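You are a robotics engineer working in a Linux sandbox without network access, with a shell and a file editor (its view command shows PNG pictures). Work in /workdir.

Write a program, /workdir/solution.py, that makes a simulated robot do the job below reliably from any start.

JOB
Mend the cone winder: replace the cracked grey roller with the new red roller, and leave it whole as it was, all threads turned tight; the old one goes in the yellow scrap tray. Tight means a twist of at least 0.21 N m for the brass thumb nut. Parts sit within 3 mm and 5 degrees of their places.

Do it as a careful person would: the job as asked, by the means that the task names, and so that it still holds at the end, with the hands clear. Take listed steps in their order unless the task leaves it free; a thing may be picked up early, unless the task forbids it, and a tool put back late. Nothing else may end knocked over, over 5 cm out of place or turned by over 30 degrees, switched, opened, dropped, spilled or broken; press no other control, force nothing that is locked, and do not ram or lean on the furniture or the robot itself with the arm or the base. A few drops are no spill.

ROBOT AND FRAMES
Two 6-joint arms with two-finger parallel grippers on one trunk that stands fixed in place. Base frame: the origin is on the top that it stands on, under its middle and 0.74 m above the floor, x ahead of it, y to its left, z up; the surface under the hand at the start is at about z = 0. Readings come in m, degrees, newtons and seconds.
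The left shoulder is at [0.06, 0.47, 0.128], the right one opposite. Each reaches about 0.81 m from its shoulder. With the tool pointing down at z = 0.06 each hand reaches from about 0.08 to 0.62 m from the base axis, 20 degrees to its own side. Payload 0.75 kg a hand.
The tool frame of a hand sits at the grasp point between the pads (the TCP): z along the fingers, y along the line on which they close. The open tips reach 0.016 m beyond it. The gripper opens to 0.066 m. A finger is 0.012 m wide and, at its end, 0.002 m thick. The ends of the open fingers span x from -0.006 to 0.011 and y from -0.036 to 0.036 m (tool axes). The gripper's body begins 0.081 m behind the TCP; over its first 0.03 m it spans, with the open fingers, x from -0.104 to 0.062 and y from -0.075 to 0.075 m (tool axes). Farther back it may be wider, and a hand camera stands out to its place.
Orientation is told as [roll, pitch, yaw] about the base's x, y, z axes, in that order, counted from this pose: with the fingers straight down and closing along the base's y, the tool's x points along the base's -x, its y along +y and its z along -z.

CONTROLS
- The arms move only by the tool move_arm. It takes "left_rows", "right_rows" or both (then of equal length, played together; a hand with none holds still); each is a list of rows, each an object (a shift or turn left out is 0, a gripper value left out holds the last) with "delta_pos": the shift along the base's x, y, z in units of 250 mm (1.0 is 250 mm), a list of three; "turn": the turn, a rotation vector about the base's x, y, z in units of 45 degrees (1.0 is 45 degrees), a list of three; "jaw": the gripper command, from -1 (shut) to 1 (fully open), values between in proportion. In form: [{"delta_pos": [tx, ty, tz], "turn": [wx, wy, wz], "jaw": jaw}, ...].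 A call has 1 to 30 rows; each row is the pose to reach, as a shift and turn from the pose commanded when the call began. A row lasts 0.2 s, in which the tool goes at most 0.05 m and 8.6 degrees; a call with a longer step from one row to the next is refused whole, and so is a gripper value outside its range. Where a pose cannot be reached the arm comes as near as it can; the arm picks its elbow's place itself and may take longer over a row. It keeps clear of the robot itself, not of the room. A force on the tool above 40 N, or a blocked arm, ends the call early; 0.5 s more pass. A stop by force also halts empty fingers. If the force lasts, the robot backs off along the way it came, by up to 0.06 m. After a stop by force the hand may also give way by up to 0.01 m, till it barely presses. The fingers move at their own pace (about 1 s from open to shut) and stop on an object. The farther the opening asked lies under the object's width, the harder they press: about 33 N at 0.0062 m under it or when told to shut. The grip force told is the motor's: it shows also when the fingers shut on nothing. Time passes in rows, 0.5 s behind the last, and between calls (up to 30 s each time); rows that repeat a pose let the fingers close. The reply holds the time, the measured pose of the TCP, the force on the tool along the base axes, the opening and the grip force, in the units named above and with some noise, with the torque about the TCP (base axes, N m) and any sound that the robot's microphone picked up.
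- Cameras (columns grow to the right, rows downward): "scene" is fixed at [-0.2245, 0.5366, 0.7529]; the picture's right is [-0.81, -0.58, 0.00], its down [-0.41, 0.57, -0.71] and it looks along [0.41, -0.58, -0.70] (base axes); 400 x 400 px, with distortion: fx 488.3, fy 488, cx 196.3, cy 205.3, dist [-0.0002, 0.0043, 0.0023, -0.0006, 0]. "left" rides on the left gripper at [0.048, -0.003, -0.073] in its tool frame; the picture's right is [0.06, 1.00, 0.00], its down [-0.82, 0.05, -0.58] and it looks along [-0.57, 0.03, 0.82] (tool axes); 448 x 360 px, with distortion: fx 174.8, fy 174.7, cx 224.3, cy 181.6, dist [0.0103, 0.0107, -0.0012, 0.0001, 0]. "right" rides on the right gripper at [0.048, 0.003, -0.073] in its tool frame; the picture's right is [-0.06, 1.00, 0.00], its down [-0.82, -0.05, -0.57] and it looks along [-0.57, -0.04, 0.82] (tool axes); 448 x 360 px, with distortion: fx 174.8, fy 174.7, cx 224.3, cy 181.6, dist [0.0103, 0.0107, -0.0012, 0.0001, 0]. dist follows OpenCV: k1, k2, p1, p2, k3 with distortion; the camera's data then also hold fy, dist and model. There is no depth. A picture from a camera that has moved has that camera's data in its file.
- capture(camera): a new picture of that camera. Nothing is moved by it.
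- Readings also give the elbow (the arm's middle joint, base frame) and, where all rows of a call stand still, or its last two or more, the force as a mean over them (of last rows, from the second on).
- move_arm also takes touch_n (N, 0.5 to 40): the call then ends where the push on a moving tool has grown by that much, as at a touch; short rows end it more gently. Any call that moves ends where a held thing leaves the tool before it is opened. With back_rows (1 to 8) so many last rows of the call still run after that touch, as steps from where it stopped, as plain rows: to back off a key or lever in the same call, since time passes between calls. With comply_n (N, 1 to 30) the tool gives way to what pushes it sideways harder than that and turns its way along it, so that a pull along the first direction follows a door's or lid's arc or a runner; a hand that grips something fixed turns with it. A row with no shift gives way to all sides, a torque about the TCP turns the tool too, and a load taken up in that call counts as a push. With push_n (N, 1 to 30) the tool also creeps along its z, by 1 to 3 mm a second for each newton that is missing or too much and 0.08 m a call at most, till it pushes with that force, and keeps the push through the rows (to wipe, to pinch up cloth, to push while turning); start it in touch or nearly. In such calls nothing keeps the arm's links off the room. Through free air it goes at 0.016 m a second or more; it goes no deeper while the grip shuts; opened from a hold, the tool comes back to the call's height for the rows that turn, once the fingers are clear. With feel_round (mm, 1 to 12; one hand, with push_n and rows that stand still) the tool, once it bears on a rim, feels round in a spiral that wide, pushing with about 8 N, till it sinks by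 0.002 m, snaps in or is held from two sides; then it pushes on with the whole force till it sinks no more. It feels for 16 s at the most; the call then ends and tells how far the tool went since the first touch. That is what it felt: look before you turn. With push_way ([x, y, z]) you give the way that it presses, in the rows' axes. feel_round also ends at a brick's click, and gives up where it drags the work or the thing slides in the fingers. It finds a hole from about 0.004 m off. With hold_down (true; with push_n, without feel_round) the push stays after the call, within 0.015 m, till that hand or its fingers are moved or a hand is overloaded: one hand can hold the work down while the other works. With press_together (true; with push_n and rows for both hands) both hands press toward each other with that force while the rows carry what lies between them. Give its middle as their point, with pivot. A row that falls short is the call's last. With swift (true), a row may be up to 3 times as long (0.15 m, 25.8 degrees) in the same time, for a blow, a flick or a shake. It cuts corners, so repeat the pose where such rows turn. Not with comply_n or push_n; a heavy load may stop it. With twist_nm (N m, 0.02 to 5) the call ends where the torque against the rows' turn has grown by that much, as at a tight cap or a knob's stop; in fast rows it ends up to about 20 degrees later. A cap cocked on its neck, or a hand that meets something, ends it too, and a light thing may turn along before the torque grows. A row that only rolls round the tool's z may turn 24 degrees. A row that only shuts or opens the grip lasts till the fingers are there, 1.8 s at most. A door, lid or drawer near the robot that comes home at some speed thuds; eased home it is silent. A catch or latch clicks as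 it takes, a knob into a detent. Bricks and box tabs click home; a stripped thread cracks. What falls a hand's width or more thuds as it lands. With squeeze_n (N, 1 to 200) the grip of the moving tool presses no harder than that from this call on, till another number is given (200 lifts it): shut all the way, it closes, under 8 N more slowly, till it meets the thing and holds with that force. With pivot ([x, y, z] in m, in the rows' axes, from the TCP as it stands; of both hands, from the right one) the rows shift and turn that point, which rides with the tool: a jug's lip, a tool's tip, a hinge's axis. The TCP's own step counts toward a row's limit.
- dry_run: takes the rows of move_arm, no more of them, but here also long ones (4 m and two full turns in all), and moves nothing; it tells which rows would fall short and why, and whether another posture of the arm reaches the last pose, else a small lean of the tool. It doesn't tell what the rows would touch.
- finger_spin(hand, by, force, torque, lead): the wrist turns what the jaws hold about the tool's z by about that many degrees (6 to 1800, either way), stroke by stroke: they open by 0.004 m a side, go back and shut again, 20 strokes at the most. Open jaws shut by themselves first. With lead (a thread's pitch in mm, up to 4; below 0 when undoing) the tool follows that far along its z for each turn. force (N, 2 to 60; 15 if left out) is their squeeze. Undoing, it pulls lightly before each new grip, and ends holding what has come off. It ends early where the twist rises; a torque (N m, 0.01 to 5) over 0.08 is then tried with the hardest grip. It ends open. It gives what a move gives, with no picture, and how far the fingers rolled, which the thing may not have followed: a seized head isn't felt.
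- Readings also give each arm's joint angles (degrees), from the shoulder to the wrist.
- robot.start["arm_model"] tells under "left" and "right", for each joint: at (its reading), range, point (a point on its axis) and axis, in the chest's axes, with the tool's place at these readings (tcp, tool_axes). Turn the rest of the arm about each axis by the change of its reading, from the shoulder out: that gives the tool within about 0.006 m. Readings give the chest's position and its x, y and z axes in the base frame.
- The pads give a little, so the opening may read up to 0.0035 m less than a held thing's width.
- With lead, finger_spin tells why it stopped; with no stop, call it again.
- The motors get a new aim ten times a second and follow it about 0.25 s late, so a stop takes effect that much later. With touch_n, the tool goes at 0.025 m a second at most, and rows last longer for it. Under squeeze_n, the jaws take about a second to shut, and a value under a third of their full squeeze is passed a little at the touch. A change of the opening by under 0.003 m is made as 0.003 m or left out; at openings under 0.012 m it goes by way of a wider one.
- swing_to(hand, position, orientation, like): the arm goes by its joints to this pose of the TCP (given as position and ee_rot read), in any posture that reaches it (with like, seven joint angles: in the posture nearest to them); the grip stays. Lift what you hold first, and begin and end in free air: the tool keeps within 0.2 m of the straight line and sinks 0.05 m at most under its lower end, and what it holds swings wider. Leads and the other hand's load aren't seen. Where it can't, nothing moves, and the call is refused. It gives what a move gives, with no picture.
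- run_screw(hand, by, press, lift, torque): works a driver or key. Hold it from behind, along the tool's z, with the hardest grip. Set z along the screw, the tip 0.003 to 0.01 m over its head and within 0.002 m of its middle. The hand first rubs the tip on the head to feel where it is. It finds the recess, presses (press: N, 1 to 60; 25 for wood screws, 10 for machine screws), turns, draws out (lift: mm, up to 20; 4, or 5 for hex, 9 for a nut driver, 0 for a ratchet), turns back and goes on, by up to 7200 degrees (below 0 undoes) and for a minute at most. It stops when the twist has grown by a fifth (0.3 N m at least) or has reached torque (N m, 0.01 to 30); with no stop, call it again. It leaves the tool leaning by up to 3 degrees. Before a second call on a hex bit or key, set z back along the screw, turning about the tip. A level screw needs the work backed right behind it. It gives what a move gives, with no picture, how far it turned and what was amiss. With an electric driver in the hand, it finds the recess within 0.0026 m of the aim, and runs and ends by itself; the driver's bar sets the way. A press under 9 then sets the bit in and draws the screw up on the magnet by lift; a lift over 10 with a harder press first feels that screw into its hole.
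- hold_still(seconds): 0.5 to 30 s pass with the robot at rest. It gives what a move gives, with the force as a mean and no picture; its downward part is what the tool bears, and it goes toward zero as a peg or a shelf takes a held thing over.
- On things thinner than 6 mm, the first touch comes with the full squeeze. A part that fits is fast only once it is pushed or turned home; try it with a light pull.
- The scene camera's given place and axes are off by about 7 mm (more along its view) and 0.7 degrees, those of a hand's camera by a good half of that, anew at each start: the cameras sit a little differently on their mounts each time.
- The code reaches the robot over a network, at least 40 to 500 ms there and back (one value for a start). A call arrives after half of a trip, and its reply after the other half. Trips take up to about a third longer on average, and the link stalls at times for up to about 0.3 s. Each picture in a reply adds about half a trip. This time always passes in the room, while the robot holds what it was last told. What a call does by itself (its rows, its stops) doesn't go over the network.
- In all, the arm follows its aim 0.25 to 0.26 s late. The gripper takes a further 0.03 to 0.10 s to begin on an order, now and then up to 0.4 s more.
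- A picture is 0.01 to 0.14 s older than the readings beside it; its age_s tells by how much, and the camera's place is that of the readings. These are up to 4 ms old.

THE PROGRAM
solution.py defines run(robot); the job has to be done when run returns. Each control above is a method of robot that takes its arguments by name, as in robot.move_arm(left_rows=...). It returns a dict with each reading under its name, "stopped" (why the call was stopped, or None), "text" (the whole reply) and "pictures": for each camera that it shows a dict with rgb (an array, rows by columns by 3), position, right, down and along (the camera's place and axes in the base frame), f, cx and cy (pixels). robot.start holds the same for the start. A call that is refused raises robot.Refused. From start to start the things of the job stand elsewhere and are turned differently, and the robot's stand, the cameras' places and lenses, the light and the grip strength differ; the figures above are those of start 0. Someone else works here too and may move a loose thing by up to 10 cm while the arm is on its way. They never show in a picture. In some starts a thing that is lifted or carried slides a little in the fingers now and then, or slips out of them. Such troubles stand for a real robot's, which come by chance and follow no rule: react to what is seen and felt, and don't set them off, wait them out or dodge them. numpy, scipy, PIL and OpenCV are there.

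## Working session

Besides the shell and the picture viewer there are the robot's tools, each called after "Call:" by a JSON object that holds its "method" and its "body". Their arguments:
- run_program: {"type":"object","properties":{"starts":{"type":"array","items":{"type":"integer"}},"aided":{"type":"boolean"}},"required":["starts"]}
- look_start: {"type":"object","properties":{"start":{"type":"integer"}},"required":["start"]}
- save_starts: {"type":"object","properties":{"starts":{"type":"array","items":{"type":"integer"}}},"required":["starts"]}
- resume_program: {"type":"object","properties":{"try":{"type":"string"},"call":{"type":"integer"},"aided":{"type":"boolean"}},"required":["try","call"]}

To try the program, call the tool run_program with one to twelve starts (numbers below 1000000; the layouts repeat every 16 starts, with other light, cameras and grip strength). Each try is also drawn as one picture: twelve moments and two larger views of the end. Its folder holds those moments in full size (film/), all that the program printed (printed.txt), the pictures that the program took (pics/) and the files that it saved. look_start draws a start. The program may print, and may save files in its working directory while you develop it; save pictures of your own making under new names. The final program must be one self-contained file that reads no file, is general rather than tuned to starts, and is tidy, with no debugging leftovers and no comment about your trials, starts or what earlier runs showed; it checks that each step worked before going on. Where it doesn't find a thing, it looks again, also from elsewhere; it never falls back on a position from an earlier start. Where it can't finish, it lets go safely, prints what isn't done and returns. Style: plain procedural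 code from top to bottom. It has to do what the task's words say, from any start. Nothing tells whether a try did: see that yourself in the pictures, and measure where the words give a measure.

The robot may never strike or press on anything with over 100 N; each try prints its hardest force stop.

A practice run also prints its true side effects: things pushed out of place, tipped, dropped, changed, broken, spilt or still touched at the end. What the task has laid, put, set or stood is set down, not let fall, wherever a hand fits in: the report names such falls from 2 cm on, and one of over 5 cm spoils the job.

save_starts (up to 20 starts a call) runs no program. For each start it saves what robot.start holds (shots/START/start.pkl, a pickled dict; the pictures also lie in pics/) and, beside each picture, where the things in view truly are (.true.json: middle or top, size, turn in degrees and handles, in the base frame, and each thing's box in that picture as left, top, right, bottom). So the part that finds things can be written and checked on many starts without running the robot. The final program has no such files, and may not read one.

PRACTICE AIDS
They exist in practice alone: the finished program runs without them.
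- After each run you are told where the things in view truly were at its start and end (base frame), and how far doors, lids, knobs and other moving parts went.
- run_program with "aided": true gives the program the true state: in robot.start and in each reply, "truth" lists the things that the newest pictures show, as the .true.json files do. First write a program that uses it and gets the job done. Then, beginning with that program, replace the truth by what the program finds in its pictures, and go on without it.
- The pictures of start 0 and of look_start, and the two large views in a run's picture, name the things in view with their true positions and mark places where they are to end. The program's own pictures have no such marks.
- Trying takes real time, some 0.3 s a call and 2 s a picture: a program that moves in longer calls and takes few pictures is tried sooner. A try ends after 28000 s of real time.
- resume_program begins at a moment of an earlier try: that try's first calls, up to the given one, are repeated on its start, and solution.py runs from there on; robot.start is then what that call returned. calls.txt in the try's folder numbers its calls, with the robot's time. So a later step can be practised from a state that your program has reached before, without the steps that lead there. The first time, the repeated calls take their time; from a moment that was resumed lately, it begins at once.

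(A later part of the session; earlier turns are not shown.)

```bash
cd /workdir && sed -n 1,520p src/f_job.py
```

```text
# ---------------------------------------------------------------- getting about

class Trouble(Exception):
    """A step did not work."""


def must(worked, why):
    if not worked:
        raise Trouble(why)


HAND_YAW = {"left": -90 * DEG, "right": 90 * DEG}  # keeps the gripper's long side off the far edge of the table
LOOKOUTS = {"right": [(0.18, -0.15), (0.19, -0.3), (0.33, -0.5), (0.18, -0.02)],
            "left": [(0.18, 0.24), (0.18, 0.08), (0.25, 0.33)]}
GATE = (0.19, -0.31)     # the way between the winder and the right arm's side of the table
SIDE = -0.42             # where that side begins
FAR, EDGE = 0.31, -0.34  # the leaflet stands in the corner beyond these
CORNER = [wedge(FAR / MM, 700, EDGE / MM, 300, 275, (100, 0))]
STANDS = [cone(0, 0, 45, 0, 45, 400), cone(60, 470, 95, 0, 55, 130), cone(60, -470, 95, 0, 55, 130)]  # the robot's


def polar(arm, point):
    """A point's distance and bearing from the arm's shoulder."""
    dx, dy = point[:2] - arm.points[0, :2]
    return np.hypot(dx, dy), np.arctan2(dy, dx)


def lean_to(arm, x, y, height=0.0):
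    """How far the hand has to lean outward to get to a place with its elbow still well bent."""
    distance = polar(arm, np.array([x, y]))[0] + 0.7 * max(height - 0.15, 0)
    return np.interp(distance, [0.433, 0.66], [-10 * DEG, 38 * DEG])


def apart(a, b):
    return np.hypot(*(a[:2, 3] - b[:2, 3]))


def lowest(arm, pose):
    """The height of the fingertips, or of the underside of what they hold."""
    if arm.held:
        return apply(pose @ arm.grip, corners_of(*FORMS[arm.held].shape))[:, 2].min()
    return apply(pose, TIPS)[2]


def holds(arm):
    return abs(arm.width - FORMS[arm.held].width) < 4 * MM


def check_hold(arm):
    must(not arm.held or holds(arm), "the %s slipped" % arm.held)


def move(arm, *goals, pace=0.03):
    arrived = travel(arm, goals, pace)
    check_hold(arm)
    must(arrived, "the %s arm was stopped: %s" % (arm.name, arm.reply["stopped"]))


def hand_points(width):
    """Points all over the two fingers and the gripper's body, in the tool's frame."""
    fingers = [ndimage.zoom(hull.reshape(2, 2, 2, 3), (4, 2.5, 1.5, 1), order=1) for hull in finger_hulls(width)]
    gripper = np.mgrid[-104:66:18j, -75:75:16j, -80:-150:2j].reshape(3, -1).T * MM
    return np.r_[np.reshape(fingers, (-1, 3)), gripper]


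def obstacles(job, arm, but=None):
    """The bodies of the tray, the winder and the loose parts, as far as they are known."""
    bodies = job.tray + ([] if arm.winder is None else placed(winder_bodies(job.fitted), arm.winder))
    for name, (kind, pose) in job.places.items():
        bodies += [] if name == but else placed(FORMS[kind].shape, pose)
    return bodies


def cells_of(points):
    """Where points lie on a map of 2 m by 2 m round the robot, in millimetres."""
    return np.int32(np.clip(points[:, :2] / MM + 1000.5, 0, 1999))


def relief(bodies, margin):
    """The map of the bodies' heights, with each body widened by margin."""
    sections = []
    for each in bodies:
        rings = np.linspace(each.low, each.high, 2 + int(np.linalg.norm((each.high - each.low).mean(0)) / 0.015))
        sections += list(np.hstack([rings[:-1], rings[1:]]))
    heights = np.full((2000, 2000), -1, np.float32)
    for corners in sorted(sections, key=lambda corners: corners[:, 2].max()):
        hull, top = cv2.convexHull(cells_of(corners)), corners[:, 2].max()
        cv2.fillConvexPoly(heights, hull, top)
        cv2.polylines(heights, [hull], True, top, max(round(2 * margin / MM), 1))
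    return heights


def headroom(heights, points):
    """How far the points lie above a map of heights."""
    columns, rows = cells_of(points).T
    return (points[:, 2] - heights[rows, columns]).min()


def at_height(arm, pose, height):
    return raised(pose, height - lowest(arm, pose))


def waypoints(arm, goal):
    """Closely spaced poses on the way to the goal."""
    stops = [arm.pose, goal]
    if arm.name == "right" and (arm.pose[1, 3] < SIDE) != (goal[1, 3] < SIDE):
        stops.insert(1, shift(*GATE, goal[2, 3]) @ down(HAND_YAW["right"]))
    for k in reversed(range(1, len(stops))):
        a, b = stops[k - 1:k + 1]
        if abs(yaw_of(a) - yaw_of(b)) > 150 * DEG:  # the wrist can't roll right round
            stops.insert(k, shift(*(a + b)[:3, 3] / 2) @ down((yaw_of(a) + yaw_of(b)) / 2))
    poses = stops[:1]
    for a, b in zip(stops, stops[1:]):
        way = gap(a, b)
        count = int(max(np.hypot(*way[:2]) / 0.02, np.linalg.norm(way[3:]) / (12 * DEG))) + 1
        poses += [moved(a, way * (k + 1) / count) for k in range(count)]
    return poses


def go_over(job, arm, goal):
    """Goes to the goal, or above it where it lies low; a part is carried no higher than it has to be."""
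    poses, ground = waypoints(arm, goal), relief(obstacles(job, arm), 0.02)
    points = hand_points(max(arm.width, (arm.jaw + 1) * OPEN / 2))
    if arm.held:
        points = np.r_[points, apply(arm.grip, corners_of(*FORMS[arm.held].shape))]
    ends = [lowest(arm, arm.pose), lowest(arm, goal)]
    needs = [0.012 - headroom(ground, apply(at_height(arm, pose, 0), points)) for pose in poses]
    needs = np.maximum(ndimage.maximum_filter1d(needs, 3), 0.03 if arm.held else max(0.1, min(ends)))
    needs[[0, -1]] = np.maximum(needs[[0, -1]], ends)
    steps = np.arange(len(poses))
    heights = (needs - 0.02 * np.abs(steps - steps[:, None])).max(1)
    if heights[0] > ends[0] + 5 * MM:
        move(arm, at_height(arm, arm.pose, heights[0]), pace=0.015)
    move(arm, *[at_height(arm, pose, height) for pose, height in zip(poses[1:], heights[1:])])


def look_down(job, arm, x, y, height=0.22):
    """A picture from above a place, or from as near as the leaflet and the robot itself allow."""
    if x > FAR - 0.04 and y > EDGE - 0.12:
        x, y = (x, EDGE - 0.12) if y < EDGE else (FAR - 0.04, y)
    x = max(x, np.interp(abs(y), [0.1, 0.2, 0.3, 0.38], [0.15, 0.06, 0.06, 0.21]))
    go_over(job, arm, shift(x, y, height) @ down(HAND_YAW[arm.name], lean_to(arm, x, y, height)))
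    return capture(arm)


def retire(job, arm):
    x, y = (0.25, 0.35) if arm.name == "left" else (0.24, -0.39)
    go_over(job, arm, shift(x, y, 0.24) @ down(HAND_YAW[arm.name] / 2))


# ---------------------------------------------------------------- finding the winder

UNKNOWN = np.r_[[20 * MM] * 2, 15 * MM, [4 * DEG] * 2, 6 * DEG]    # how far a thing may lie from a guess
LOOSE = np.r_[[8 * MM] * 2, 4 * MM, [1.5 * DEG] * 2, 6 * DEG]
TILTED = np.r_[[8 * MM] * 2, 4 * MM, [10 * DEG] * 2, 6 * DEG]
RESTING = np.r_[[8 * MM] * 2, 0.8 * MM, [1 * DEG] * 2, 6 * DEG]
KNOWN = np.r_[[3 * MM] * 2, 1.5 * MM, [0.3 * DEG] * 2, 1 * DEG]
SEATED = np.r_[[0.7 * MM] * 2, 5 * MM, [1 * DEG] * 2, 2 * DEG]
CAUGHT = np.r_[[2.5 * MM] * 2, 5 * MM, [8 * DEG] * 3]
IN_HAND = np.r_[4 * MM, 0.5 * MM, 1.5 * MM, 0.5 * DEG, 1.5 * DEG, 0.5 * DEG]
SLID = np.r_[10 * MM, 2 * MM, 6 * MM, 0.5 * DEG, 1.5 * DEG, 0.5 * DEG]
ASKEW = np.r_[6 * MM, 1 * MM, 6 * MM, 8 * DEG, 12 * DEG, 1 * DEG]


def level(pose, height=0.0):
    return flat(*pose[:2, 3], yaw_of(pose), height)


def blind(arm, view, margin=2):
    return hidden(view, [(FORMS[arm.held].shape, view.tool @ arm.grip)] if arm.held else [], margin)


def is_good(found, count, share=0.6):
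    """Whether that share of a fit's edges match, and that many of them; fewer do where the share is higher."""
    return found.share > share and merit(found) >= share * count


def merit(found):
    return found.share * found.count


def best(fits):
    return max(fits, key=merit)


def find(view, bodies, mask, near, radius, period, sigma, ignored=0):
    """The fits of a thing at this pose and all round it; ignored pixels start no fit."""
    cell = 4 * MM if np.abs(bodies[-1].low).max() > 0.065 else 2 * MM
    yaws = np.arange(0, max(period, DEG), 5 * DEG)
    return [fit(view, bodies, pose, sigma, mask, (10, 7, 5, 3, 2, 2) if cell > 3 * MM else (5, 3, 2, 2))
            for pose in [near] + search(view, bodies, mask | ignored, near[:3, 3], radius, yaws, cell, 5)]


def find_winder(job, arm, sigma):
    for x, y in LOOKOUTS[arm.name][::3] * 2 if arm.name == "right" else [(0.18, 0.08), (0.2, 0.15)] * 2:
        view = look_down(job, arm, x, y, 0.25)
        found = best(find(view, winder_bodies(job.fitted), blind(arm, view, 6), flat(x, y), 0.3, ONE_WAY, sigma))
        if is_good(found, 80):
            arm.winder = level(found.pose)
            return
    raise Trouble("the winder is not to be seen")


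def see_grip(job, arm, view):
    """Measures how the part in the hand sits; False if it isn't made out."""
    check_hold(arm)
    mask = hidden(view, [(winder_bodies(job.fitted, arm.held), arm.winder)] if arm.tied else [], 1)
    each, guess = FORMS[arm.held], view.tool @ arm.grip
    found = best(fit(view, each.shape, guess, IN_HAND, mask, reaches) for reaches in ((2, 2, 2), (5, 3, 2, 2)))
    if not is_good(found, 35, 0.75):
        wide = best(fit(view, each.shape, guess, sigma, mask, (16, 12, 8, 5, 3, 3, 2, 2), each.hold)
                    for sigma in (SLID, ASKEW))
        found = wide if merit(wide) > 1.3 * merit(found) else found
    seen = is_good(found, 35) or is_good(found, 130, 0.45)
    if seen:
        arm.grip = inverse(view.tool) @ found.pose
    return seen


def look(job, arm):
    """Measures the winder, and how the part in the hand sits, in one picture."""
    view = capture(arm)
    if arm.held:  # on the winder it may be too hidden
        must(see_grip(job, arm, view) or arm.tied, "the %s is not to be seen in the hand" % arm.held)
    bodies, mask = winder_bodies(job.fitted), blind(arm, view)
    found = fit(view, bodies, level(arm.winder), KNOWN, mask, (5, 3, 2, 2))
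    if not is_good(found, 60):
        found = best([found, fit(view, bodies, level(arm.winder), LOOSE, mask, (14, 10, 7, 5, 3, 2, 2))])
    must(is_good(found, 70, 0.48), "the winder is not where it was")
    arm.winder = found.pose
    return view


def seat_offset(job, arm, name, lifts, sigmas=(SEATED,)):
    """How far a part is seen from its place on the winder, at about one of these lifts; None if it isn't there."""
    view = look(job, arm)
    mask = hidden(view, [(winder_bodies(job.fitted, name), arm.winder)])
    seat = arm.winder @ PARTS[name].seat
    found = best(fit(view, FORMS[name].shape, raised(seat, lift), sigma, mask, (7, 5, 3, 2, 2))
                 for lift, sigma in product(lifts, sigmas))
    return gap(seat, found.pose) if is_good(found, 20) else None


# Looks that calibrate an arm: outward from the pin, sideways, height, roll, lean and opening.
SURVEY = [(-0.06, 0, 0.19, 0, -12, 0.066), (-0.1, 0, 0.13, 0, 0, 0.05), (-0.09, -0.03, 0.175, 35, 0, 0.04),
          (-0.02, 0, 0.18, -45, 0, 0.066), (0.02, 0, 0.185, -85, 0, 0.05), (0, 0, 0.185, -110, -15, 0.066),
          (-0.05, 0, 0.22, -30, 10, 0.033), (-0.02, 0, 0.18, 0, 25, 0.066)]


def survey(job, arm):
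    """Calibrates the arm on the winder, seen from several sides; False if the looks don't agree."""
    views, fits, fingers = [], [], None
    side = 1 if arm.name == "right" else -1
    for out, across, height, roll, lean, width in SURVEY:
        distance, bearing = polar(arm, arm.winder[:3, 3])
        reach = 0.52 + 0.2 * np.sin(min(lean, 20) * DEG) - 0.7 * (height - 0.13)
        goal = flat(*arm.points[0, :2], bearing) @ shift(min(distance + out, reach), side * across, height)
        arm.jaw = 2 * width / OPEN - 1
        if height > arm.pose[2, 3] + 0.03:
            move(arm, raised(arm.pose, 0.03))
        move(arm, goal @ down(side * roll * DEG, lean * DEG))
        view = capture(arm)
        found = fit(view, winder_bodies(job.fitted, reach=3), arm.winder, UNKNOWN / min(1 + len(views), 4),
                    hidden(view, margin=3), (14, 9, 5, 3, 2, 2))
        if not is_good(found, 60):
            continue
        views.append(view)
        fits.append(found)
        if len(views) in (1, 4, 7):
            fingers = fit_fingers(arm, views)
        arm.winder, misfits = calibrate(arm, views, fits, fingers)
    return len(views) >= 6 and misfits[1:].max() < 8


# ---------------------------------------------------------------- things on the table

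# Where the parts that come off are best put down, the room that each needs, and what it takes up along x and y.
SPOTS = {"far nut": (0.3, -0.485, 0.04, 0.016, 0.016), "near nut": (0.355, -0.485, 0.035, 0.016, 0.016),
         "bar": (0.3, -0.625, 0.07, 0.06, 0.016), "core": (0.395, -0.56, 0.06, 0.024, 0.024),
         "turning": (0.5, -0.62, 0.085, 0, 0)}
PUSH = 0.055                        # how far the fingers go to push a part out of a tight place
DECKS = np.array([2, 14, 32]) * MM  # the heights of the table or what lies flat on it, the base and the crank wheel


def choose_spots(job, arm):
    """Picks bare patches of table on the right arm's side: one for each part, and one to right a fallen part on."""
    cell = 4 * MM
    xs, ys = np.arange(0.1, 0.65, cell), np.arange(-0.8, -0.3, cell)
    gx, gy = np.meshgrid(xs, ys, indexing="ij")
    distance = np.hypot(gx - arm.points[0, 0], gy - arm.points[0, 1])
    wanted = (distance > 0.2) & (distance < 0.48) & (gx > 0.22) & (gy < SIDE - 0.035)
    bare = np.zeros(gx.shape, np.uint8)
    for x, y in [(0.32, -0.45), (0.4, -0.58)]:
        view = look_down(job, arm, x, y)
        pixels = plane_pixels(view, xs, ys, 0.0)
        light = np.log(cv2.GaussianBlur(sample(view.image, pixels), (0, 0), 0.8) + 10)
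        hue, seen = light - light.mean(2, keepdims=True), is_free(hidden(view, margin=4), pixels)
        usual = np.median(hue[seen & wanted], axis=0)
        bare |= seen & (np.linalg.norm(hue - usual, axis=2) < 0.5 * np.linalg.norm(usual) + 0.02)
    for name, (x, y, needs, half_x, half_y) in SPOTS.items():
        room = cv2.distanceTransform(bare, cv2.DIST_L2, 5) * cell
        if name == "turning":  # the hand leans far over toward +y
            room = np.minimum(room, np.roll(room, -int(0.12 / cell), axis=1))
        cost = np.hypot(gx - x, gy - y) + 20 * np.maximum(needs - room, 0) + 9 * ~wanted
        i, j = np.unravel_index(cost.argmin(), cost.shape)
        must(room[i, j] > 0.03, "there is no room on the table")
        job.spots[name] = flat(xs[i], ys[j], 0 if half_x > half_y else HAND_YAW["right"])
        bare[(np.abs(gx - xs[i]) < half_x) & (np.abs(gy - ys[j]) < half_y)] = 0


def find_tray(job, arm):
    for x, y in LOOKOUTS[arm.name] * 2:
        view = look_down(job, arm, x, y)
        found = best(find(view, TRAY, blind(arm, view, 3), flat(x, y), 0.22, np.pi / 2, LOOSE))
        if is_good(found, 50, 0.5):
            job.tray = placed(TRAY, found.pose)
            return found.pose
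    raise Trouble("the tray is not to be seen")


def find_keep_out(job, arm):
    """The room that the hand keeps out of: round the leaflet and behind it or, if that isn't made out, its corner."""
    view = look_down(job, arm, *LOOKOUTS[arm.name][0], 0.25)
    mask = hidden(view, [(winder_bodies(job.fitted), arm.winder)])
    fits = find(view, LEAFLET, mask, flat(FAR + 0.11, -0.06), 0.15, BOTH_WAYS, LOOSE)
    for found in sorted(fits, key=merit, reverse=True):
        yaw = wrap(yaw_of(found.pose), BOTH_WAYS)
        if is_good(found, 60, 0.7) and abs(yaw) < 25 * DEG:
            return placed(AROUND_LEAFLET, flat(*found.pose[:2, 3], yaw))
    return CORNER


def off_deck(arm, pose):
    """How far a loose part is seen from resting on the table, the winder's base or its crank wheel."""
    x, y, z = apply(inverse(arm.winder), pose[:3, 3])
    off_base, off_wheel = max(abs(x + 0.028) - 0.109, abs(y) - 0.064), np.hypot(x + 0.073, y) - 0.052
    under = [off_base > 0.006, off_base < 0.008 and off_wheel > 0, off_wheel < 0.02]
    return np.abs(z - DECKS[under]).min()


def is_vacant(job, arm, name, pose):
    """Whether a place lies within reach, and clear of the leaflet, the robot's stands and the other parts."""
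    return (polar(arm, pose[:3, 3])[0] < 0.66 and headroom(relief(arm.keep_out + STANDS, 0), pose[None, :3, 3]) > 0
            and all(apart(pose, at) > 0.02 for other, (_, at) in job.places.items() if other != name))


def fits_on_decks(arm, view, each, mask, near, radius, ignored):
    """A form's fits on each surface near a place."""
    fits = []
    for deck in DECKS[:3 if apart(near, arm.winder) < radius + 0.14 else 1]:
        area = (raised(near, deck - near[2, 3]), radius)
        if deck > DECKS[0] and radius > 0.12:
            area = (arm.winder @ shift(-0.028, 0, deck), 0.12)
        fits += find(view, each.shape, mask, *area, each.period, LOOSE, ignored)
    return fits


def fit_leaning(view, shape, mask, rough):
    """The fit of a part that leans on an edge, in a list, if it is clearly better than its rough upright fit."""
    pivot, tilts = shift(0, 0, 0.015), np.arange(-36, 37, 12) * DEG
    starts = [rough.pose @ pivot @ twist([0, 0, 0, *tilt, 0]) @ inverse(pivot) for tilt in product(tilts, tilts)]
    found = best(fit(view, shape, start, TILTED, mask, (7, 5, 3, 3, 2, 2), pivot[2, 3]) for start in starts)
    return [found] if found.share > rough.share + 0.15 else []


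def screen(job, arm, view):
    """The pixels that the fingers and what stands on the winder's base hide."""
    return hidden(view, [(winder_bodies(job.fitted)[:-len(BASE)], arm.winder)])


def see_loose(job, arm, view, name, near, radius, share, count):
    """The forms and poses in which a part shows near a place, with that share of its edges; the likeliest first."""
    mask, hued = screen(job, arm, view), of_hue(view, PARTS[name].hue)
    ignored = 1 - cv2.dilate(np.uint8(hued), np.ones((9, 9)))
    falls = PARTS[name].falls if name in job.unsure else []
    may_lean = name in job.unsure and radius < 0.12 and apart(near, job.spots["turning"]) > 0.04
    sightings = []
    for kind, seen in [(name, view), *product(falls, (view, silhouette(view)))]:
        fits = fits_on_decks(arm, seen, FORMS[kind], mask, near, radius, ignored)
        if may_lean and seen is view and kind in (name, *STANDING) and 0.35 < best(fits).share < 0.8:
            fits += fit_leaning(view, FORMS[kind].shape, mask, best(fits))
        for found in fits:
            filled, off = filled_share(view, FORMS[kind].shape, found.pose, mask, hued), off_deck(arm, found.pose)
            if (is_good(found, count, share) and (filled > 0.25 or is_good(found, 55, 0.55)) and off < 0.014
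                    and is_vacant(job, arm, name, found.pose)):
                sightings.append((found.share + 0.5 * np.log(found.count) + 0.3 * filled - 12 * off, kind, found.pose))
    return [sighting[1:] for sighting in sorted(sightings, key=lambda sighting: -sighting[0])]


def find_spare(job, arm, name):
    for x, y in LOOKOUTS[arm.name][1:] + LOOKOUTS[arm.name]:
        sightings = see_loose(job, arm, look_down(job, arm, x, y, 0.2), name, flat(x, y), 0.22, 0.5, 20)
        if sightings:
            job.places[name] = sightings[0]
            return
    raise Trouble("the %s is not to be seen" % name)


def opening_for(kind):
    return FORMS[kind].width + (0.02 if "core" in kind else 0.016)


def squared(kind, pose, yaw):
    """A form's pose between fingers that close on it at this yaw: they leave it only its tilt about their line."""
    hold, tilt = FORMS[kind].hold, np.arcsin(pose[:2, 2] @ [np.cos(yaw), np.sin(yaw)])
    rot = turn([0, 0, yaw]) @ turn([0, tilt if abs(tilt) > 5 * DEG else 0, 0])
    return frame(rot, apply(pose, [0, 0, hold])) @ shift(0, 0, -hold)


def reach_for(job, arm, name, kind, pose):
    """The tool's pose that takes a loose part from above with room for the hand; None if there is none."""
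    each, usual = FORMS[kind], HAND_YAW[arm.name]
    middle = usual * 2 / 3  # of the yaws that the wrist reaches all over this side
    turns = np.r_[wrap(yaw_of(pose) - middle, np.pi)]
    if each.period == ROUND:
        downhill = wrap(np.arctan2(pose[1, 2], pose[0, 2]) - middle, np.pi)
        turns = np.arange(-90, 115, 12) * DEG if pose[2, 2] > np.cos(15 * DEG) else np.r_[downhill]
    grounds = [relief(obstacles(job, arm, name) + arm.keep_out, margin) for margin in (4 * MM, 2 * MM, 0)]
    points, alongs = hand_points(opening_for(kind)), [0, 0.036, -0.036] if name == "bar" else [0]
    for along, ground, lean in product(alongs, grounds, np.r_[0, 15, -15, 30, -28, 40] * DEG):
        x, y, z = apply(pose, [along, 0, each.hold])
        for yaw in sorted(middle + turns, key=lambda yaw: abs(yaw - usual)):
            goal = flat(x, y, yaw, z - each.hold) @ inverse(grip_on(kind, lean))
            if headroom(ground, apply(goal, points)) > -4 * MM and reaches(arm, raised(goal, 0.09), goal):
                return goal
    return None


def is_screened(job, arm, view, kind, pose):
    """Whether the winder's posts and parts or the fingers hide much of a form at this pose."""
    mask = screen(job, arm, view)
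    return filled_share(view, FORMS[kind].shape, pose, 0 * mask, mask > 0) > 0.5


def close_in(job, arm, name, pose):
    """Comes down over a place as far as there is room; gives the form and pose of the part there and the way to it."""
    arm.jaw = 1.0
    view, goal = look_down(job, arm, *pose[:2, 3], 0.13), None
    for above, share, count in [(0.06, 0.5, 15), (0.03, 0.55, 22), (None, 0.6, 25)]:
        sightings = see_loose(job, arm, view, name, pose, 0.024, share, count)
        if sightings:
            kind, pose = sightings[0]
        elif goal is None or not is_screened(job, arm, view, kind, pose):
            return None, None, None
        way = reach_for(job, arm, name, kind, pose)
        goal = goal if way is None and above else way  # a closer look may still show room
        if goal is None or above is None:
            return kind, pose, goal
        arm.jaw = 2 * opening_for(kind) / OPEN - 1
        if apart(goal, arm.pose) > 0.01 or np.linalg.norm(gap(goal, arm.pose)[3:]) > 14 * DEG:
            go_over(job, arm, goal)
        move(arm, raised(goal, above))
        view = capture(arm)


def likely_places(job, arm, name):
    """Yields where a loose part was last, then where it seems to show from all over this arm's side."""
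    last, tried = job.places[name][1], []
    yield last
    for x, y in sorted(LOOKOUTS[arm.name] + [tuple(last[:2, 3])], key=lambda at: np.hypot(*(at - last[:2, 3]))):
        arm.jaw = 1.0
        for _, pose in see_loose(job, arm, look_down(job, arm, x, y, 0.2), name, flat(x, y), 0.22, 0.4, 10)[:4]:
            if all(apart(pose, other) > 0.02 for other in tried):
                tried.append(pose)
                yield pose


def open_ways(bodies, corners):
    """The level directions in which a part with these corners can be pushed, those to the most room first."""
    ways = [turn([0, 0, heading])[:, 0] for heading in np.arange(0, 360, 20) * DEG]
    grounds = [relief(bodies, margin) for margin in (0, 0.005, 0.012, 0.025, 0.04, 0.07)]
    free = np.array([[[headroom(ground, corners + length * way) > -4 * MM for length in (PUSH / 2, PUSH)]
                      for ground in grounds] for way in ways])
    return [ways[k] for k in np.argsort(-free.sum((1, 2))) if free[k, 0].all()]


def pushes_for(job, arm, name, kind, pose):
    """Yields the tool's poses at both ends of pushes with shut fingers that give a loose part more room."""
    shape, bodies = placed(FORMS[kind].shape, pose), obstacles(job, arm, name) + arm.keep_out + STANDS
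    corners, own, ground, hand = corners_of(*shape), relief(shape, 3 * MM), relief(bodies, 2 * MM), hand_points(0)
    middle = (corners.min(0) + corners.max(0)) / 2 * [1, 1, 0]
    heights = np.linspace(corners[:, 2].min() + 4 * MM, -headroom(own, middle[None]) - 6 * MM, 3)
    tilts = sorted(product(np.arange(-30, 31, 15) * DEG, repeat=2), key=np.linalg.norm)[:21]
    for tilt, way, height, aside, yaw in product(tilts, open_ways(bodies, corners), heights, (0, 6 * MM, -6 * MM),
                                                 HAND_YAW[arm.name] * np.r_[1, 0.5, 0, 1.5, 1.85]):
        amid = twist([*middle + [aside * way[1], -aside * way[0], height], *tilt, 0]) @ down(yaw) @ shift(*-TIPS)
        points = apply(amid, hand)
        back = next(back for back in np.arange(0.01, 0.3, 0.004) if headroom(own, points - back * way) > 0)
        if all(headroom(ground, points + (step - back) * way) > 2 * MM for step in np.linspace(0, PUSH, 6)):
            yield shift(*-back * way) @ amid, shift(*(PUSH - back) * way) @ amid


def push_clear(job, arm, name, kind, pose):
    """Pushes a part out of a tight place, in short steps and only as far as it yields; False if there is no way."""
    pushes = islice(pushes_for(job, arm, name, kind, pose), 0, 120, 3)
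    start, end = next((ends for ends in pushes if reaches(arm, raised(ends[0], 0.09), *ends)), (None, None))
    if start is None:
        return False
    arm.jaw = -1.0
    go_over(job, arm, start)
    move(arm, raised(start, 0.04))
    must(slide(arm, start, TIPS), "the fingers did not get down beside the %s" % name)
    for share in np.linspace(0, 1, 10)[1:]:
        goal = moved(start, share * gap(start, end))
        if not nudge(arm, goal, TIPS) or apart(arm.pose, goal) > 6 * MM:
            break
    job.places[name] = kind, moved(pose, gap(start, arm.pose) * [1, 1, 0, 0, 0, 0])
    move(arm, raised(arm.pose, 0.03), pace=0.01)
    return True


def locate(job, arm, name):
    """Finds a loose part, gives it room if need be, and ends close above it; gives what close_in gives."""
    for _ in range(4):
        cramped = []
        for place in likely_places(job, arm, name):
            kind, pose, goal = close_in(job, arm, name, place)
            if goal is not None:
                job.places[name] = kind, pose
                return kind, pose, goal
```

```bash
cd /workdir && sed -n 520,995p src/f_job.py
```

```text
                return kind, pose, goal
            cramped += [(kind, pose)] if kind else []
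        if not any(push_clear(job, arm, name, kind, pose) for kind, pose in cramped):
            break
    raise Trouble("the %s is not to be seen within reach" % name)


# ---------------------------------------------------------------- taking and setting down

TURNING_LEAN = -40 * DEG  # a quarter turn from this lean keeps the gripper off the table


def shut_on(arm, kind, grip, squeeze=25):
    before = arm.width
    set_jaw(arm, 0, squeeze_n=squeeze)
    if abs(arm.width - FORMS[kind].width) > 3 * MM:
        set_jaw(arm, before)
        raise Trouble("the fingers missed the %s" % kind)
    arm.held, arm.grip = kind, grip


def let_go(arm, margin=0.016):
    set_jaw(arm, FORMS[arm.held].width + margin)
    arm.held, arm.tied = None, False


def foot(arm):
    return arm.grip[:3, 3]


def lean_of(arm):
    """How far the hand leans when the part in it rests as it did."""
    return -np.arcsin(arm.grip[0, 2])


def refind(view, kind, pose, sigma):
    """The better fit of a form on the table near this pose, by its edges or by its silhouette."""
    shape, mask = FORMS[kind].shape, hidden(view)
    fits = [fit(seen, shape, pose, sigma, mask, (8, 5, 3, 2, 2)) for seen in (view, silhouette(view))]
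    return max(fits, key=lambda found: found.share)


def get_round(arm, kind, goal):
    """Lowers the open fingers round a form, less widely open if they are held up; False if they still are."""
    if slide(arm, goal, PAD):
        return settle(arm, goal, PAD, height=1 * MM)
    if 4 * MM < arm.pose[2, 3] - goal[2, 3] < 0.015:
        nudge(arm, goal, PAD, 4 * MM)
        set_jaw(arm, FORMS[kind].width + 0.006)
        slide(arm, goal, PAD)
    return arm.pose[2, 3] - goal[2, 3] < 5 * MM


def take_from_table(job, arm, name):
    """Takes a loose part from above; one that lies ready on the turning spot is taken with the hand leaning."""
    (kind, pose, goal), spot = locate(job, arm, name), job.spots["turning"]
    pose = squared(kind, pose, yaw_of(pose if FORMS[kind].period == ONE_WAY else goal))
    if kind != name and apart(pose, spot) < 0.025 and abs(yaw_of(pose) - yaw_of(spot)) < 20 * DEG:
        move(arm, raised(pose @ inverse(grip_on(kind, TURNING_LEAN)), 0.025))
        found = refind(capture(arm), kind, pose, RESTING)
        must(is_good(found, 15, 0.4), "the %s is not where it was" % name)
        pose = level(found.pose, found.pose[2, 3])
        goal = pose @ inverse(grip_on(kind, TURNING_LEAN))
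    if not get_round(arm, kind, goal):
        move(arm, raised(arm.pose, 0.03), pace=0.01)
        push_clear(job, arm, name, kind, pose)
        raise Trouble("the hand did not get down to the %s" % name)
    shut_on(arm, kind, inverse(arm.pose) @ pose)
    arm.grip[1, 3] = 0
    del job.places[name]
    move(arm, raised(arm.pose, 0.02), pace=0.01)


def set_down(job, arm, name, spot):
    """Lowers the held part onto a spot until it rests there, lets go and draws back."""
    go_over(job, arm, spot @ inverse(arm.grip))
    move(arm, raised(spot, 0.02) @ inverse(arm.grip), pace=0.02)
    see_grip(job, arm, capture(arm))
    move(arm, raised(spot, 0.008) @ inverse(arm.grip), pace=0.005)
    slide(arm, raised(spot, -10 * MM) @ inverse(arm.grip), foot(arm), 3.5 * MM, 2.5)
    job.places[name] = arm.held, level(arm.pose @ arm.grip, spot[2, 3])
    let_go(arm)
    move(arm, raised(arm.pose, 0.035), pace=0.01)


def check_place(job, arm, name):
    kind, pose = job.places[name]
    found = refind(capture(arm), kind, pose, LOOSE)
    must(is_good(found, 30, 0.45), "the %s is not where it was put" % name)
    job.places[name] = kind, found.pose


def lay_for_righting(job, arm, name):
    """Lays a fallen part ready for turning or, where the hand has taken it leaning, gives it a quarter turn."""
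    spot = job.spots["turning"]
    if arm.held == "bar on its edge":  # let go at a slant, it tips over
        spot = job.spots[name] @ frame(turn([30 * DEG, 0, 0]), (0, 0, 2 * MM))
    elif arm.held != name and abs(lean_of(arm) - TURNING_LEAN) < 6 * DEG:
        spot = spot @ frame(turn([0, -np.pi / 2, 0]), (0, 0, -corners_of(*FORMS[arm.held].shape)[:, 0].min()))
    set_down(job, arm, name, spot)


# ---------------------------------------------------------------- parts on the winder

def on_winder(arm, name, grip, lift=0.0, yaw=0.0, aside=(0, 0)):
    """The tool's pose that has a part, held so, this far over its place on the winder."""
    return arm.winder @ PARTS[name].seat @ flat(*aside, yaw, lift) @ inverse(grip)


def over_seat(arm):
    """The held part's pose, seen from its place on the winder."""
    return inverse(arm.winder @ PARTS[arm.held].seat) @ arm.pose @ arm.grip


def lift_of(arm):
    return over_seat(arm)[2, 3]


def way_in(arm, name):
    """The grip on a part on the winder and its yaw; the left hand has to lean to reach that far."""
    if arm.name == "right":
        return grip_on(name), 0.0
    seat = arm.winder @ PARTS[name].seat
    return grip_on(name, max(lean_to(arm, *seat[:2, 3]), 0)), polar(arm, seat[:3, 3])[1] - yaw_of(seat)


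def come_down_to(job, arm, name):
    """Brings the open fingers round a part that sits on the winder."""
    (grip, yaw), lift = way_in(arm, name), job.fitted[name]
    arm.jaw = 1.0
    go_over(job, arm, on_winder(arm, name, grip, lift, yaw))
    look(job, arm)
    arm.jaw = 2 * opening_for(name) / OPEN - 1
    move(arm, on_winder(arm, name, grip, lift + 0.03, yaw))
    look(job, arm)
    must(slide(arm, on_winder(arm, name, grip, lift, yaw), PAD), "the hand did not get down to the %s" % name)


def is_held_well(arm, leeway=1.0):
    """Whether the held part is upright in the fingers, and they have it by its middle."""
    return -arm.grip[2, 2] > np.cos(leeway * 7 * DEG) and abs(arm.grip[0, 3]) < leeway * 0.013


def draw_off(job, arm):
    """Notes where the held part sits, and lifts it straight up until it is clear of the winder; False if it sticks."""
    name = arm.held
    if name in job.fitted:
        job.centres.setdefault(name, np.clip(over_seat(arm)[:2, 3], -1.2 * MM, 1.2 * MM))
    tip, stride, pulls = (STUD_TOP, 3, 1) if "nut" in name else (PIN_TOP, 8, 3)
    goal = at_height(arm, arm.pose, (tip + 8) * MM)
    went = any(holds(arm) and slide(arm, goal, foot(arm), stride * MM, 7) for _ in range(pulls))
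    check_hold(arm)
    if went:
        arm.tied = False
        job.fitted.pop(name, None)
        look(job, arm)
    return went


def take_off(job, arm, name):
    come_down_to(job, arm, name)
    grip, yaw = way_in(arm, name)
    goal = on_winder(arm, name, grip, job.fitted[name], yaw)
    must(settle(arm, goal, PAD, 0.5 * MM), "the hand did not get round the %s" % name)
    shut_on(arm, name, inverse(arm.pose) @ goal @ grip)
    arm.tied = True
    look(job, arm)
    must(draw_off(job, arm), "the %s sticks" % name)


TRIES = np.array([(0, 0), (0, 0), (0, 0), (0, -1), (1, 0), (0, 1), (-1, 0), (0, 0), (1, 1), (-1, -1), (1, -1),
                  (-1, 1), (2, 0), (0, 2), (-2, 0), (0, -2)]) * 0.7 * MM


def pass_tip(job, arm, tip, centre):
    """Lowers the held part over a tip; where it is blocked, it allows for the hand's drift and tries round about."""
    name, drift = arm.held, np.zeros(2)
    entry = tip - PARTS[name].seat[2, 3]
    if lift_of(arm) < entry - 2.5 * MM:
        return
    for aside in centre + TRIES:
        if lift_of(arm) < entry + 2 * MM:
            dip(arm, lift_of(arm) - entry - 4 * MM)
        else:
            slide(arm, on_winder(arm, name, arm.grip, entry + 4 * MM, 0, centre), foot(arm))
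        look(job, arm)
        must(is_held_well(arm, 1.6), "the %s has shifted in the fingers" % name)
        settle(arm, on_winder(arm, name, arm.grip, entry + 3 * MM, 0, aside - drift), foot(arm), 0.3 * MM)
        arm.tied = True
        dip(arm, lift_of(arm) - entry + 7 * MM)
        drift = np.clip(drift + 0.4 * (over_seat(arm)[:2, 3] - aside), -1.5 * MM, 1.5 * MM)
        look(job, arm)
        askew = abs(over_seat(arm)[2, 0]) * (0.047 if name == "bar" else 0)  # one end may be caught on its stud
        if lift_of(arm) + askew < entry - 2.8 * MM:
            return
    raise Trouble("the %s does not go on" % name)


def put_on(job, arm):
    """Lowers the held part onto its place, a nut onto the start of its thread, and lets go."""
    name = arm.held
    rest, centre = FREE if "nut" in name else 0.0, job.centres.get(name, job.centres["core"])
    go_over(job, arm, on_winder(arm, name, arm.grip))
    look(job, arm)
    if rest:
        move(arm, on_winder(arm, name, arm.grip, 0.022), pace=0.02)
    for tip in PARTS[name].tips:
        pass_tip(job, arm, tip, centre)
    for attempt in range(2 if rest else 5):
        if lift_of(arm) > rest + 1 * MM:
            if attempt and not rest:  # it may be caught on a shoulder
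                wiggle(arm)
            goal = on_winder(arm, name, arm.grip, rest - 4 * MM, 0, centre)
            slide(arm, goal, foot(arm), (3 if rest else 6) * MM, 6)
            look(job, arm)
    must(lift_of(arm) < 8 * MM, "the %s does not go down" % name)
    let_go(arm, 0.009 if rest else 0.016)
    job.fitted[name] = rest


def check_seat(job, arm, name):
    if lowest(arm, arm.pose) < PARTS[name].seat[2, 3] + FORMS[name].hold:
        slide(arm, raised(arm.pose, 0.02), PAD, 0.01)
    offset = seat_offset(job, arm, name, [0.0])
    must(offset is not None and np.linalg.norm(offset[:3]) < 2.5 * MM, "the %s does not sit in its place" % name)


# ---------------------------------------------------------------- the thumb nuts

SWING = 45 * DEG     # the open fingers clear the roller's pin within this roll to either side
FACET = 45 * DEG     # the turn from one of a nut's flats to the next
STEP = 0.23 * MM     # what a stroke from side to side lifts a nut
FREE = 5.5 * MM      # the length of the thread
TIGHT = 0.38         # the wrist's torque, its own friction included, at a nut that is well over 0.21 N m


def grip_nut(job, arm, name, yaw):
    grip = grip_on(name)
    goal = on_winder(arm, name, grip, job.fitted[name], yaw)
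    must(settle(arm, goal, PAD, 0.8 * MM, 2.5 * MM, 6), "the hand is held up at the %s" % name)
    shut_on(arm, name, inverse(arm.pose) @ goal @ grip, 200)
    arm.tied = True


def roll(arm, by, **options):
    """Turns the hand about its own axis, counter-clockwise from above, the other joints slack."""
    q = arm.q.copy()
    q[5] += by * np.sign(forward(arm, q)[1][5, 5])
    return step_to(arm, q, **options)


def unscrew(job, arm, name):
    """Turns a nut counter-clockwise, stroke by stroke, and from the end of its thread on tries to lift it."""
    come_down_to(job, arm, name)
    for stroke in range(46):
        if job.fitted[name] == FREE and stroke % 9 == 0:
            grip_nut(job, arm, name, 0.0)
            look(job, arm)
            if draw_off(job, arm):
                return
            let_go(arm, 0.009)
        grip_nut(job, arm, name, -SWING)
        must(roll(arm, 2 * SWING), "the %s does not turn" % name)
        job.fitted[name] = min(job.fitted[name] + STEP, FREE)
        let_go(arm, 0.009)
        if stroke % 5 == 0:
            look(job, arm)
    raise Trouble("the %s does not come off" % name)


def run_down(job, arm, name):
    """Turns a nut clockwise, stroke by stroke, until it meets the bar; gives the hand's yaw there."""
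    for stroke in range(1, 40):
        grip_nut(job, arm, name, SWING)
        free = roll(arm, -2 * SWING, twist_nm=0.25)
        yaw = yaw_of(over_seat(arm))
        let_go(arm, 0.009)
        job.fitted[name] = max(job.fitted[name] - STEP, 0)
        if stroke % 4 == 0 or not free:
            offset = seat_offset(job, arm, name, [job.fitted[name]])
            must(offset is not None, "the %s is not on its stud" % name)
            job.fitted[name] = np.clip(offset[2], 0, FREE)
            if not free and offset[2] < 1.2 * MM:
                return yaw
    raise Trouble("the %s does not run down" % name)


def tighten(job, arm, name, yaw):
    """Turns a nut on by its flats, in small steps, until two readings in a row show it tight; gives their torque."""
    job.fitted[name] = 0.0
    for _ in range(4):
        grip_nut(job, arm, name, yaw % FACET)
        torques = [0.0]
        while len(torques) < 14 and min(torques[-2:]) < TIGHT:
            goal = on_winder(arm, name, grip_on(name), 0, yaw_of(over_seat(arm)) - 2.5 * DEG)
            must(nudge(arm, goal, PAD, 0), "the hand is held up at the %s" % name)
            torques.append(arm.reply[arm.name + "_ft_torque"][2])
        yaw = yaw_of(over_seat(arm))
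        let_go(arm, 0.009)
        if min(torques[-2:]) >= TIGHT:
            return np.mean(torques[-2:])
        look(job, arm)
    raise Trouble("the %s does not get tight" % name)


# ---------------------------------------------------------------- the steps of the job

def prepare(job, arm, name):
    """Moves the other arm out of the way, finds the winder and calibrates this arm on it."""
    retire(job, job.left if arm is job.right else job.right)
    if arm is job.right:
        go_over(job, arm, shift(0.2, -0.2, 0.26) @ down(0))
    find_winder(job, arm, UNKNOWN)
    must(survey(job, arm), "the %s arm's looks at the winder don't agree" % arm.name)
    arm.jaw = 1.0
    arm.keep_out = find_keep_out(job, arm)
    if arm is job.right:
        find_spare(job, arm, "red roller")
        choose_spots(job, arm)


def fetch(job, arm, name):
    """Gets the part into the hand from wherever it is; one that has fallen over and goes back on is righted."""
    if not arm.held and name in job.fitted:
        (unscrew if "nut" in name else take_off)(job, arm, name)
    for _ in range(7):
        ready = arm.held == name and see_grip(job, arm, capture(arm)) and is_held_well(arm)
        if ready or arm.held and name == "grey roller":
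            job.unsure.discard(name)
            return
        if arm.held:
            lay_for_righting(job, arm, name)
        take_from_table(job, arm, name)
    raise Trouble("the %s does not stand upright" % name)


def park(job, arm, name):
    fetch(job, arm, name)
    set_down(job, arm, name, job.spots[name])
    check_place(job, arm, name)


def in_tray(arm, tray):
    """The held part's spot in the middle of the tray, turned so that the hand leans across its arm."""
    yaw = polar(arm, tray[:3, 3])[1] + 90 * DEG - yaw_of(inverse(arm.grip))
    return flat(*tray[:2, 3], yaw, 4 * MM)


def lies_in(job, arm, name, tray):
    """Whether the part shows in the tray, standing or lying."""
    arm.jaw = 1.0
    view = look_down(job, arm, *tray[:2, 3], 0.13)
    return filled_share(view, TRAY_INSIDE, tray, hidden(view), of_hue(view, PARTS[name].hue)) > 0.006


def scrap(job, arm, name):
    tray = find_tray(job, arm)
    if name not in job.places or not lies_in(job, arm, name, tray):
        fetch(job, arm, name)
        job.spots[name] = in_tray(arm, tray)
        go_over(job, arm, job.spots[name] @ inverse(arm.grip))
        view = capture(arm)
        found = fit(view, TRAY, level(tray), UNKNOWN / 2, blind(arm, view), (12, 8, 5, 3, 2, 2))
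        must(is_good(found, 50, 0.5), "the tray is not where it was")
        set_down(job, arm, name, in_tray(arm, found.pose))
        must(lies_in(job, arm, name, found.pose), "the %s is not in the tray" % name)
    retire(job, arm)


def refit(job, arm, name):
    if arm.held or job.fitted.get(name) != 0:
        fetch(job, arm, name)
        put_on(job, arm)
    check_seat(job, arm, name)


def screw_on(job, arm, name):
    if name in job.fitted:
        come_down_to(job, arm, name)
    else:
        fetch(job, arm, name)
        put_on(job, arm)
    torque = tighten(job, arm, name, run_down(job, arm, name))
    nudge(arm, on_winder(arm, name, grip_on(name)), PAD, 0)
    check_seat(job, arm, name)
    print("The %s is tight: the wrist read %.2f N m." % (name, torque))


def recover(job, arm, name):
    """Frees the hand from the winder, and looks where the winder is now and whether the part is on it."""
    job.unsure.add(name)
    if arm.held and not holds(arm):
        job.places[name] = name, level(arm.pose)
        let_go(arm)
    if arm.tied and ("nut" in name and name in job.fitted or not draw_off(job, arm)):
        let_go(arm, 0.009)
    if apart(arm.pose, arm.winder) > 0.15 and name not in job.fitted:
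        return
    grip, yaw = way_in(arm, name)
    go_over(job, arm, on_winder(arm, name, grip, 0, yaw))
    try:
        look(job, arm)
    except Trouble:
        find_winder(job, arm, LOOSE)
        go_over(job, arm, on_winder(arm, name, grip, 0, yaw))
    if not arm.held:
        set_jaw(arm, OPEN)
        tips = PARTS[name].tips - PARTS[name].seat[2, 3]
        offset = seat_offset(job, arm, name, [0.0, FREE, *tips[tips < 0.03]], (SEATED, CAUGHT))
        job.fitted.pop(name, None)
        job.places.setdefault(name, (name, level(arm.pose)))
        if offset is not None:
            del job.places[name]
            job.fitted[name] = np.clip(offset[2], 0, FREE) if "nut" in name else offset[2] * (offset[2] > 2 * MM)


def give_up(job, arm, name):
    """Leaves what the hand holds on the winder or sets it down, and takes the hand away."""
    for _ in range(3):
        try:
            if arm.held and holds(arm) and not arm.tied:
                set_down(job, arm, name, job.spots[name if arm is job.left else "turning"])
            if arm.held:
                let_go(arm, 0.009)
            retire(job, arm)
            return
        except (Trouble, arm.robot.Refused) as trouble:
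            print("The hand is not clear yet: %s." % trouble)


STEPS = [
    ("calibrate the right arm", prepare, "right", None),
    ("take off the cone core", park, "right", "core"),
    ("unscrew the far nut", park, "right", "far nut"),
    ("unscrew the near nut", park, "right", "near nut"),
    ("take off the bar", park, "right", "bar"),
    ("calibrate the left arm", prepare, "left", None),
    ("put the grey roller in the tray", scrap, "left", "grey roller"),
    ("fit the red roller", refit, "right", "red roller"),
    ("put the bar back", refit, "right", "bar"),
    ("screw the far nut tight", screw_on, "right", "far nut"),
    ("screw the near nut tight", screw_on, "right", "near nut"),
    ("put the cone core back", refit, "right", "core"),
    ("take the hand away", lambda job, arm, name: retire(job, arm), "right", None),
]


def carry_out(job, step, arm, name):
    for attempt in range(6):
        try:
            if attempt and name:
                recover(job, arm, name)
            step(job, arm, name)
            return True
        except (Trouble, arm.robot.Refused) as trouble:
            print("Trouble: %s." % trouble)
    give_up(job, arm, name)
    return False


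def run(robot):
    # What is known of the parts: the lifts of those on the winder, where over their seats they were seen to sit, the
    # forms and poses of the loose ones, where each is to be put down, and which may not stand upright.
    job = SimpleNamespace(left=make_arm(robot, "left"), right=make_arm(robot, "right"),
                          fitted={name: 0.0 for name in PARTS if name != "red roller"}, centres={}, places={},
                          spots={}, unsure={"red roller"}, tray=[])
    for done, (_, step, side, name) in enumerate(STEPS):
        if not carry_out(job, step, getattr(job, side), name):
            print("Not done: %s." % "; ".join(text for text, *_ in STEPS[done:]))
            return
    print("The winder is mended.")
```

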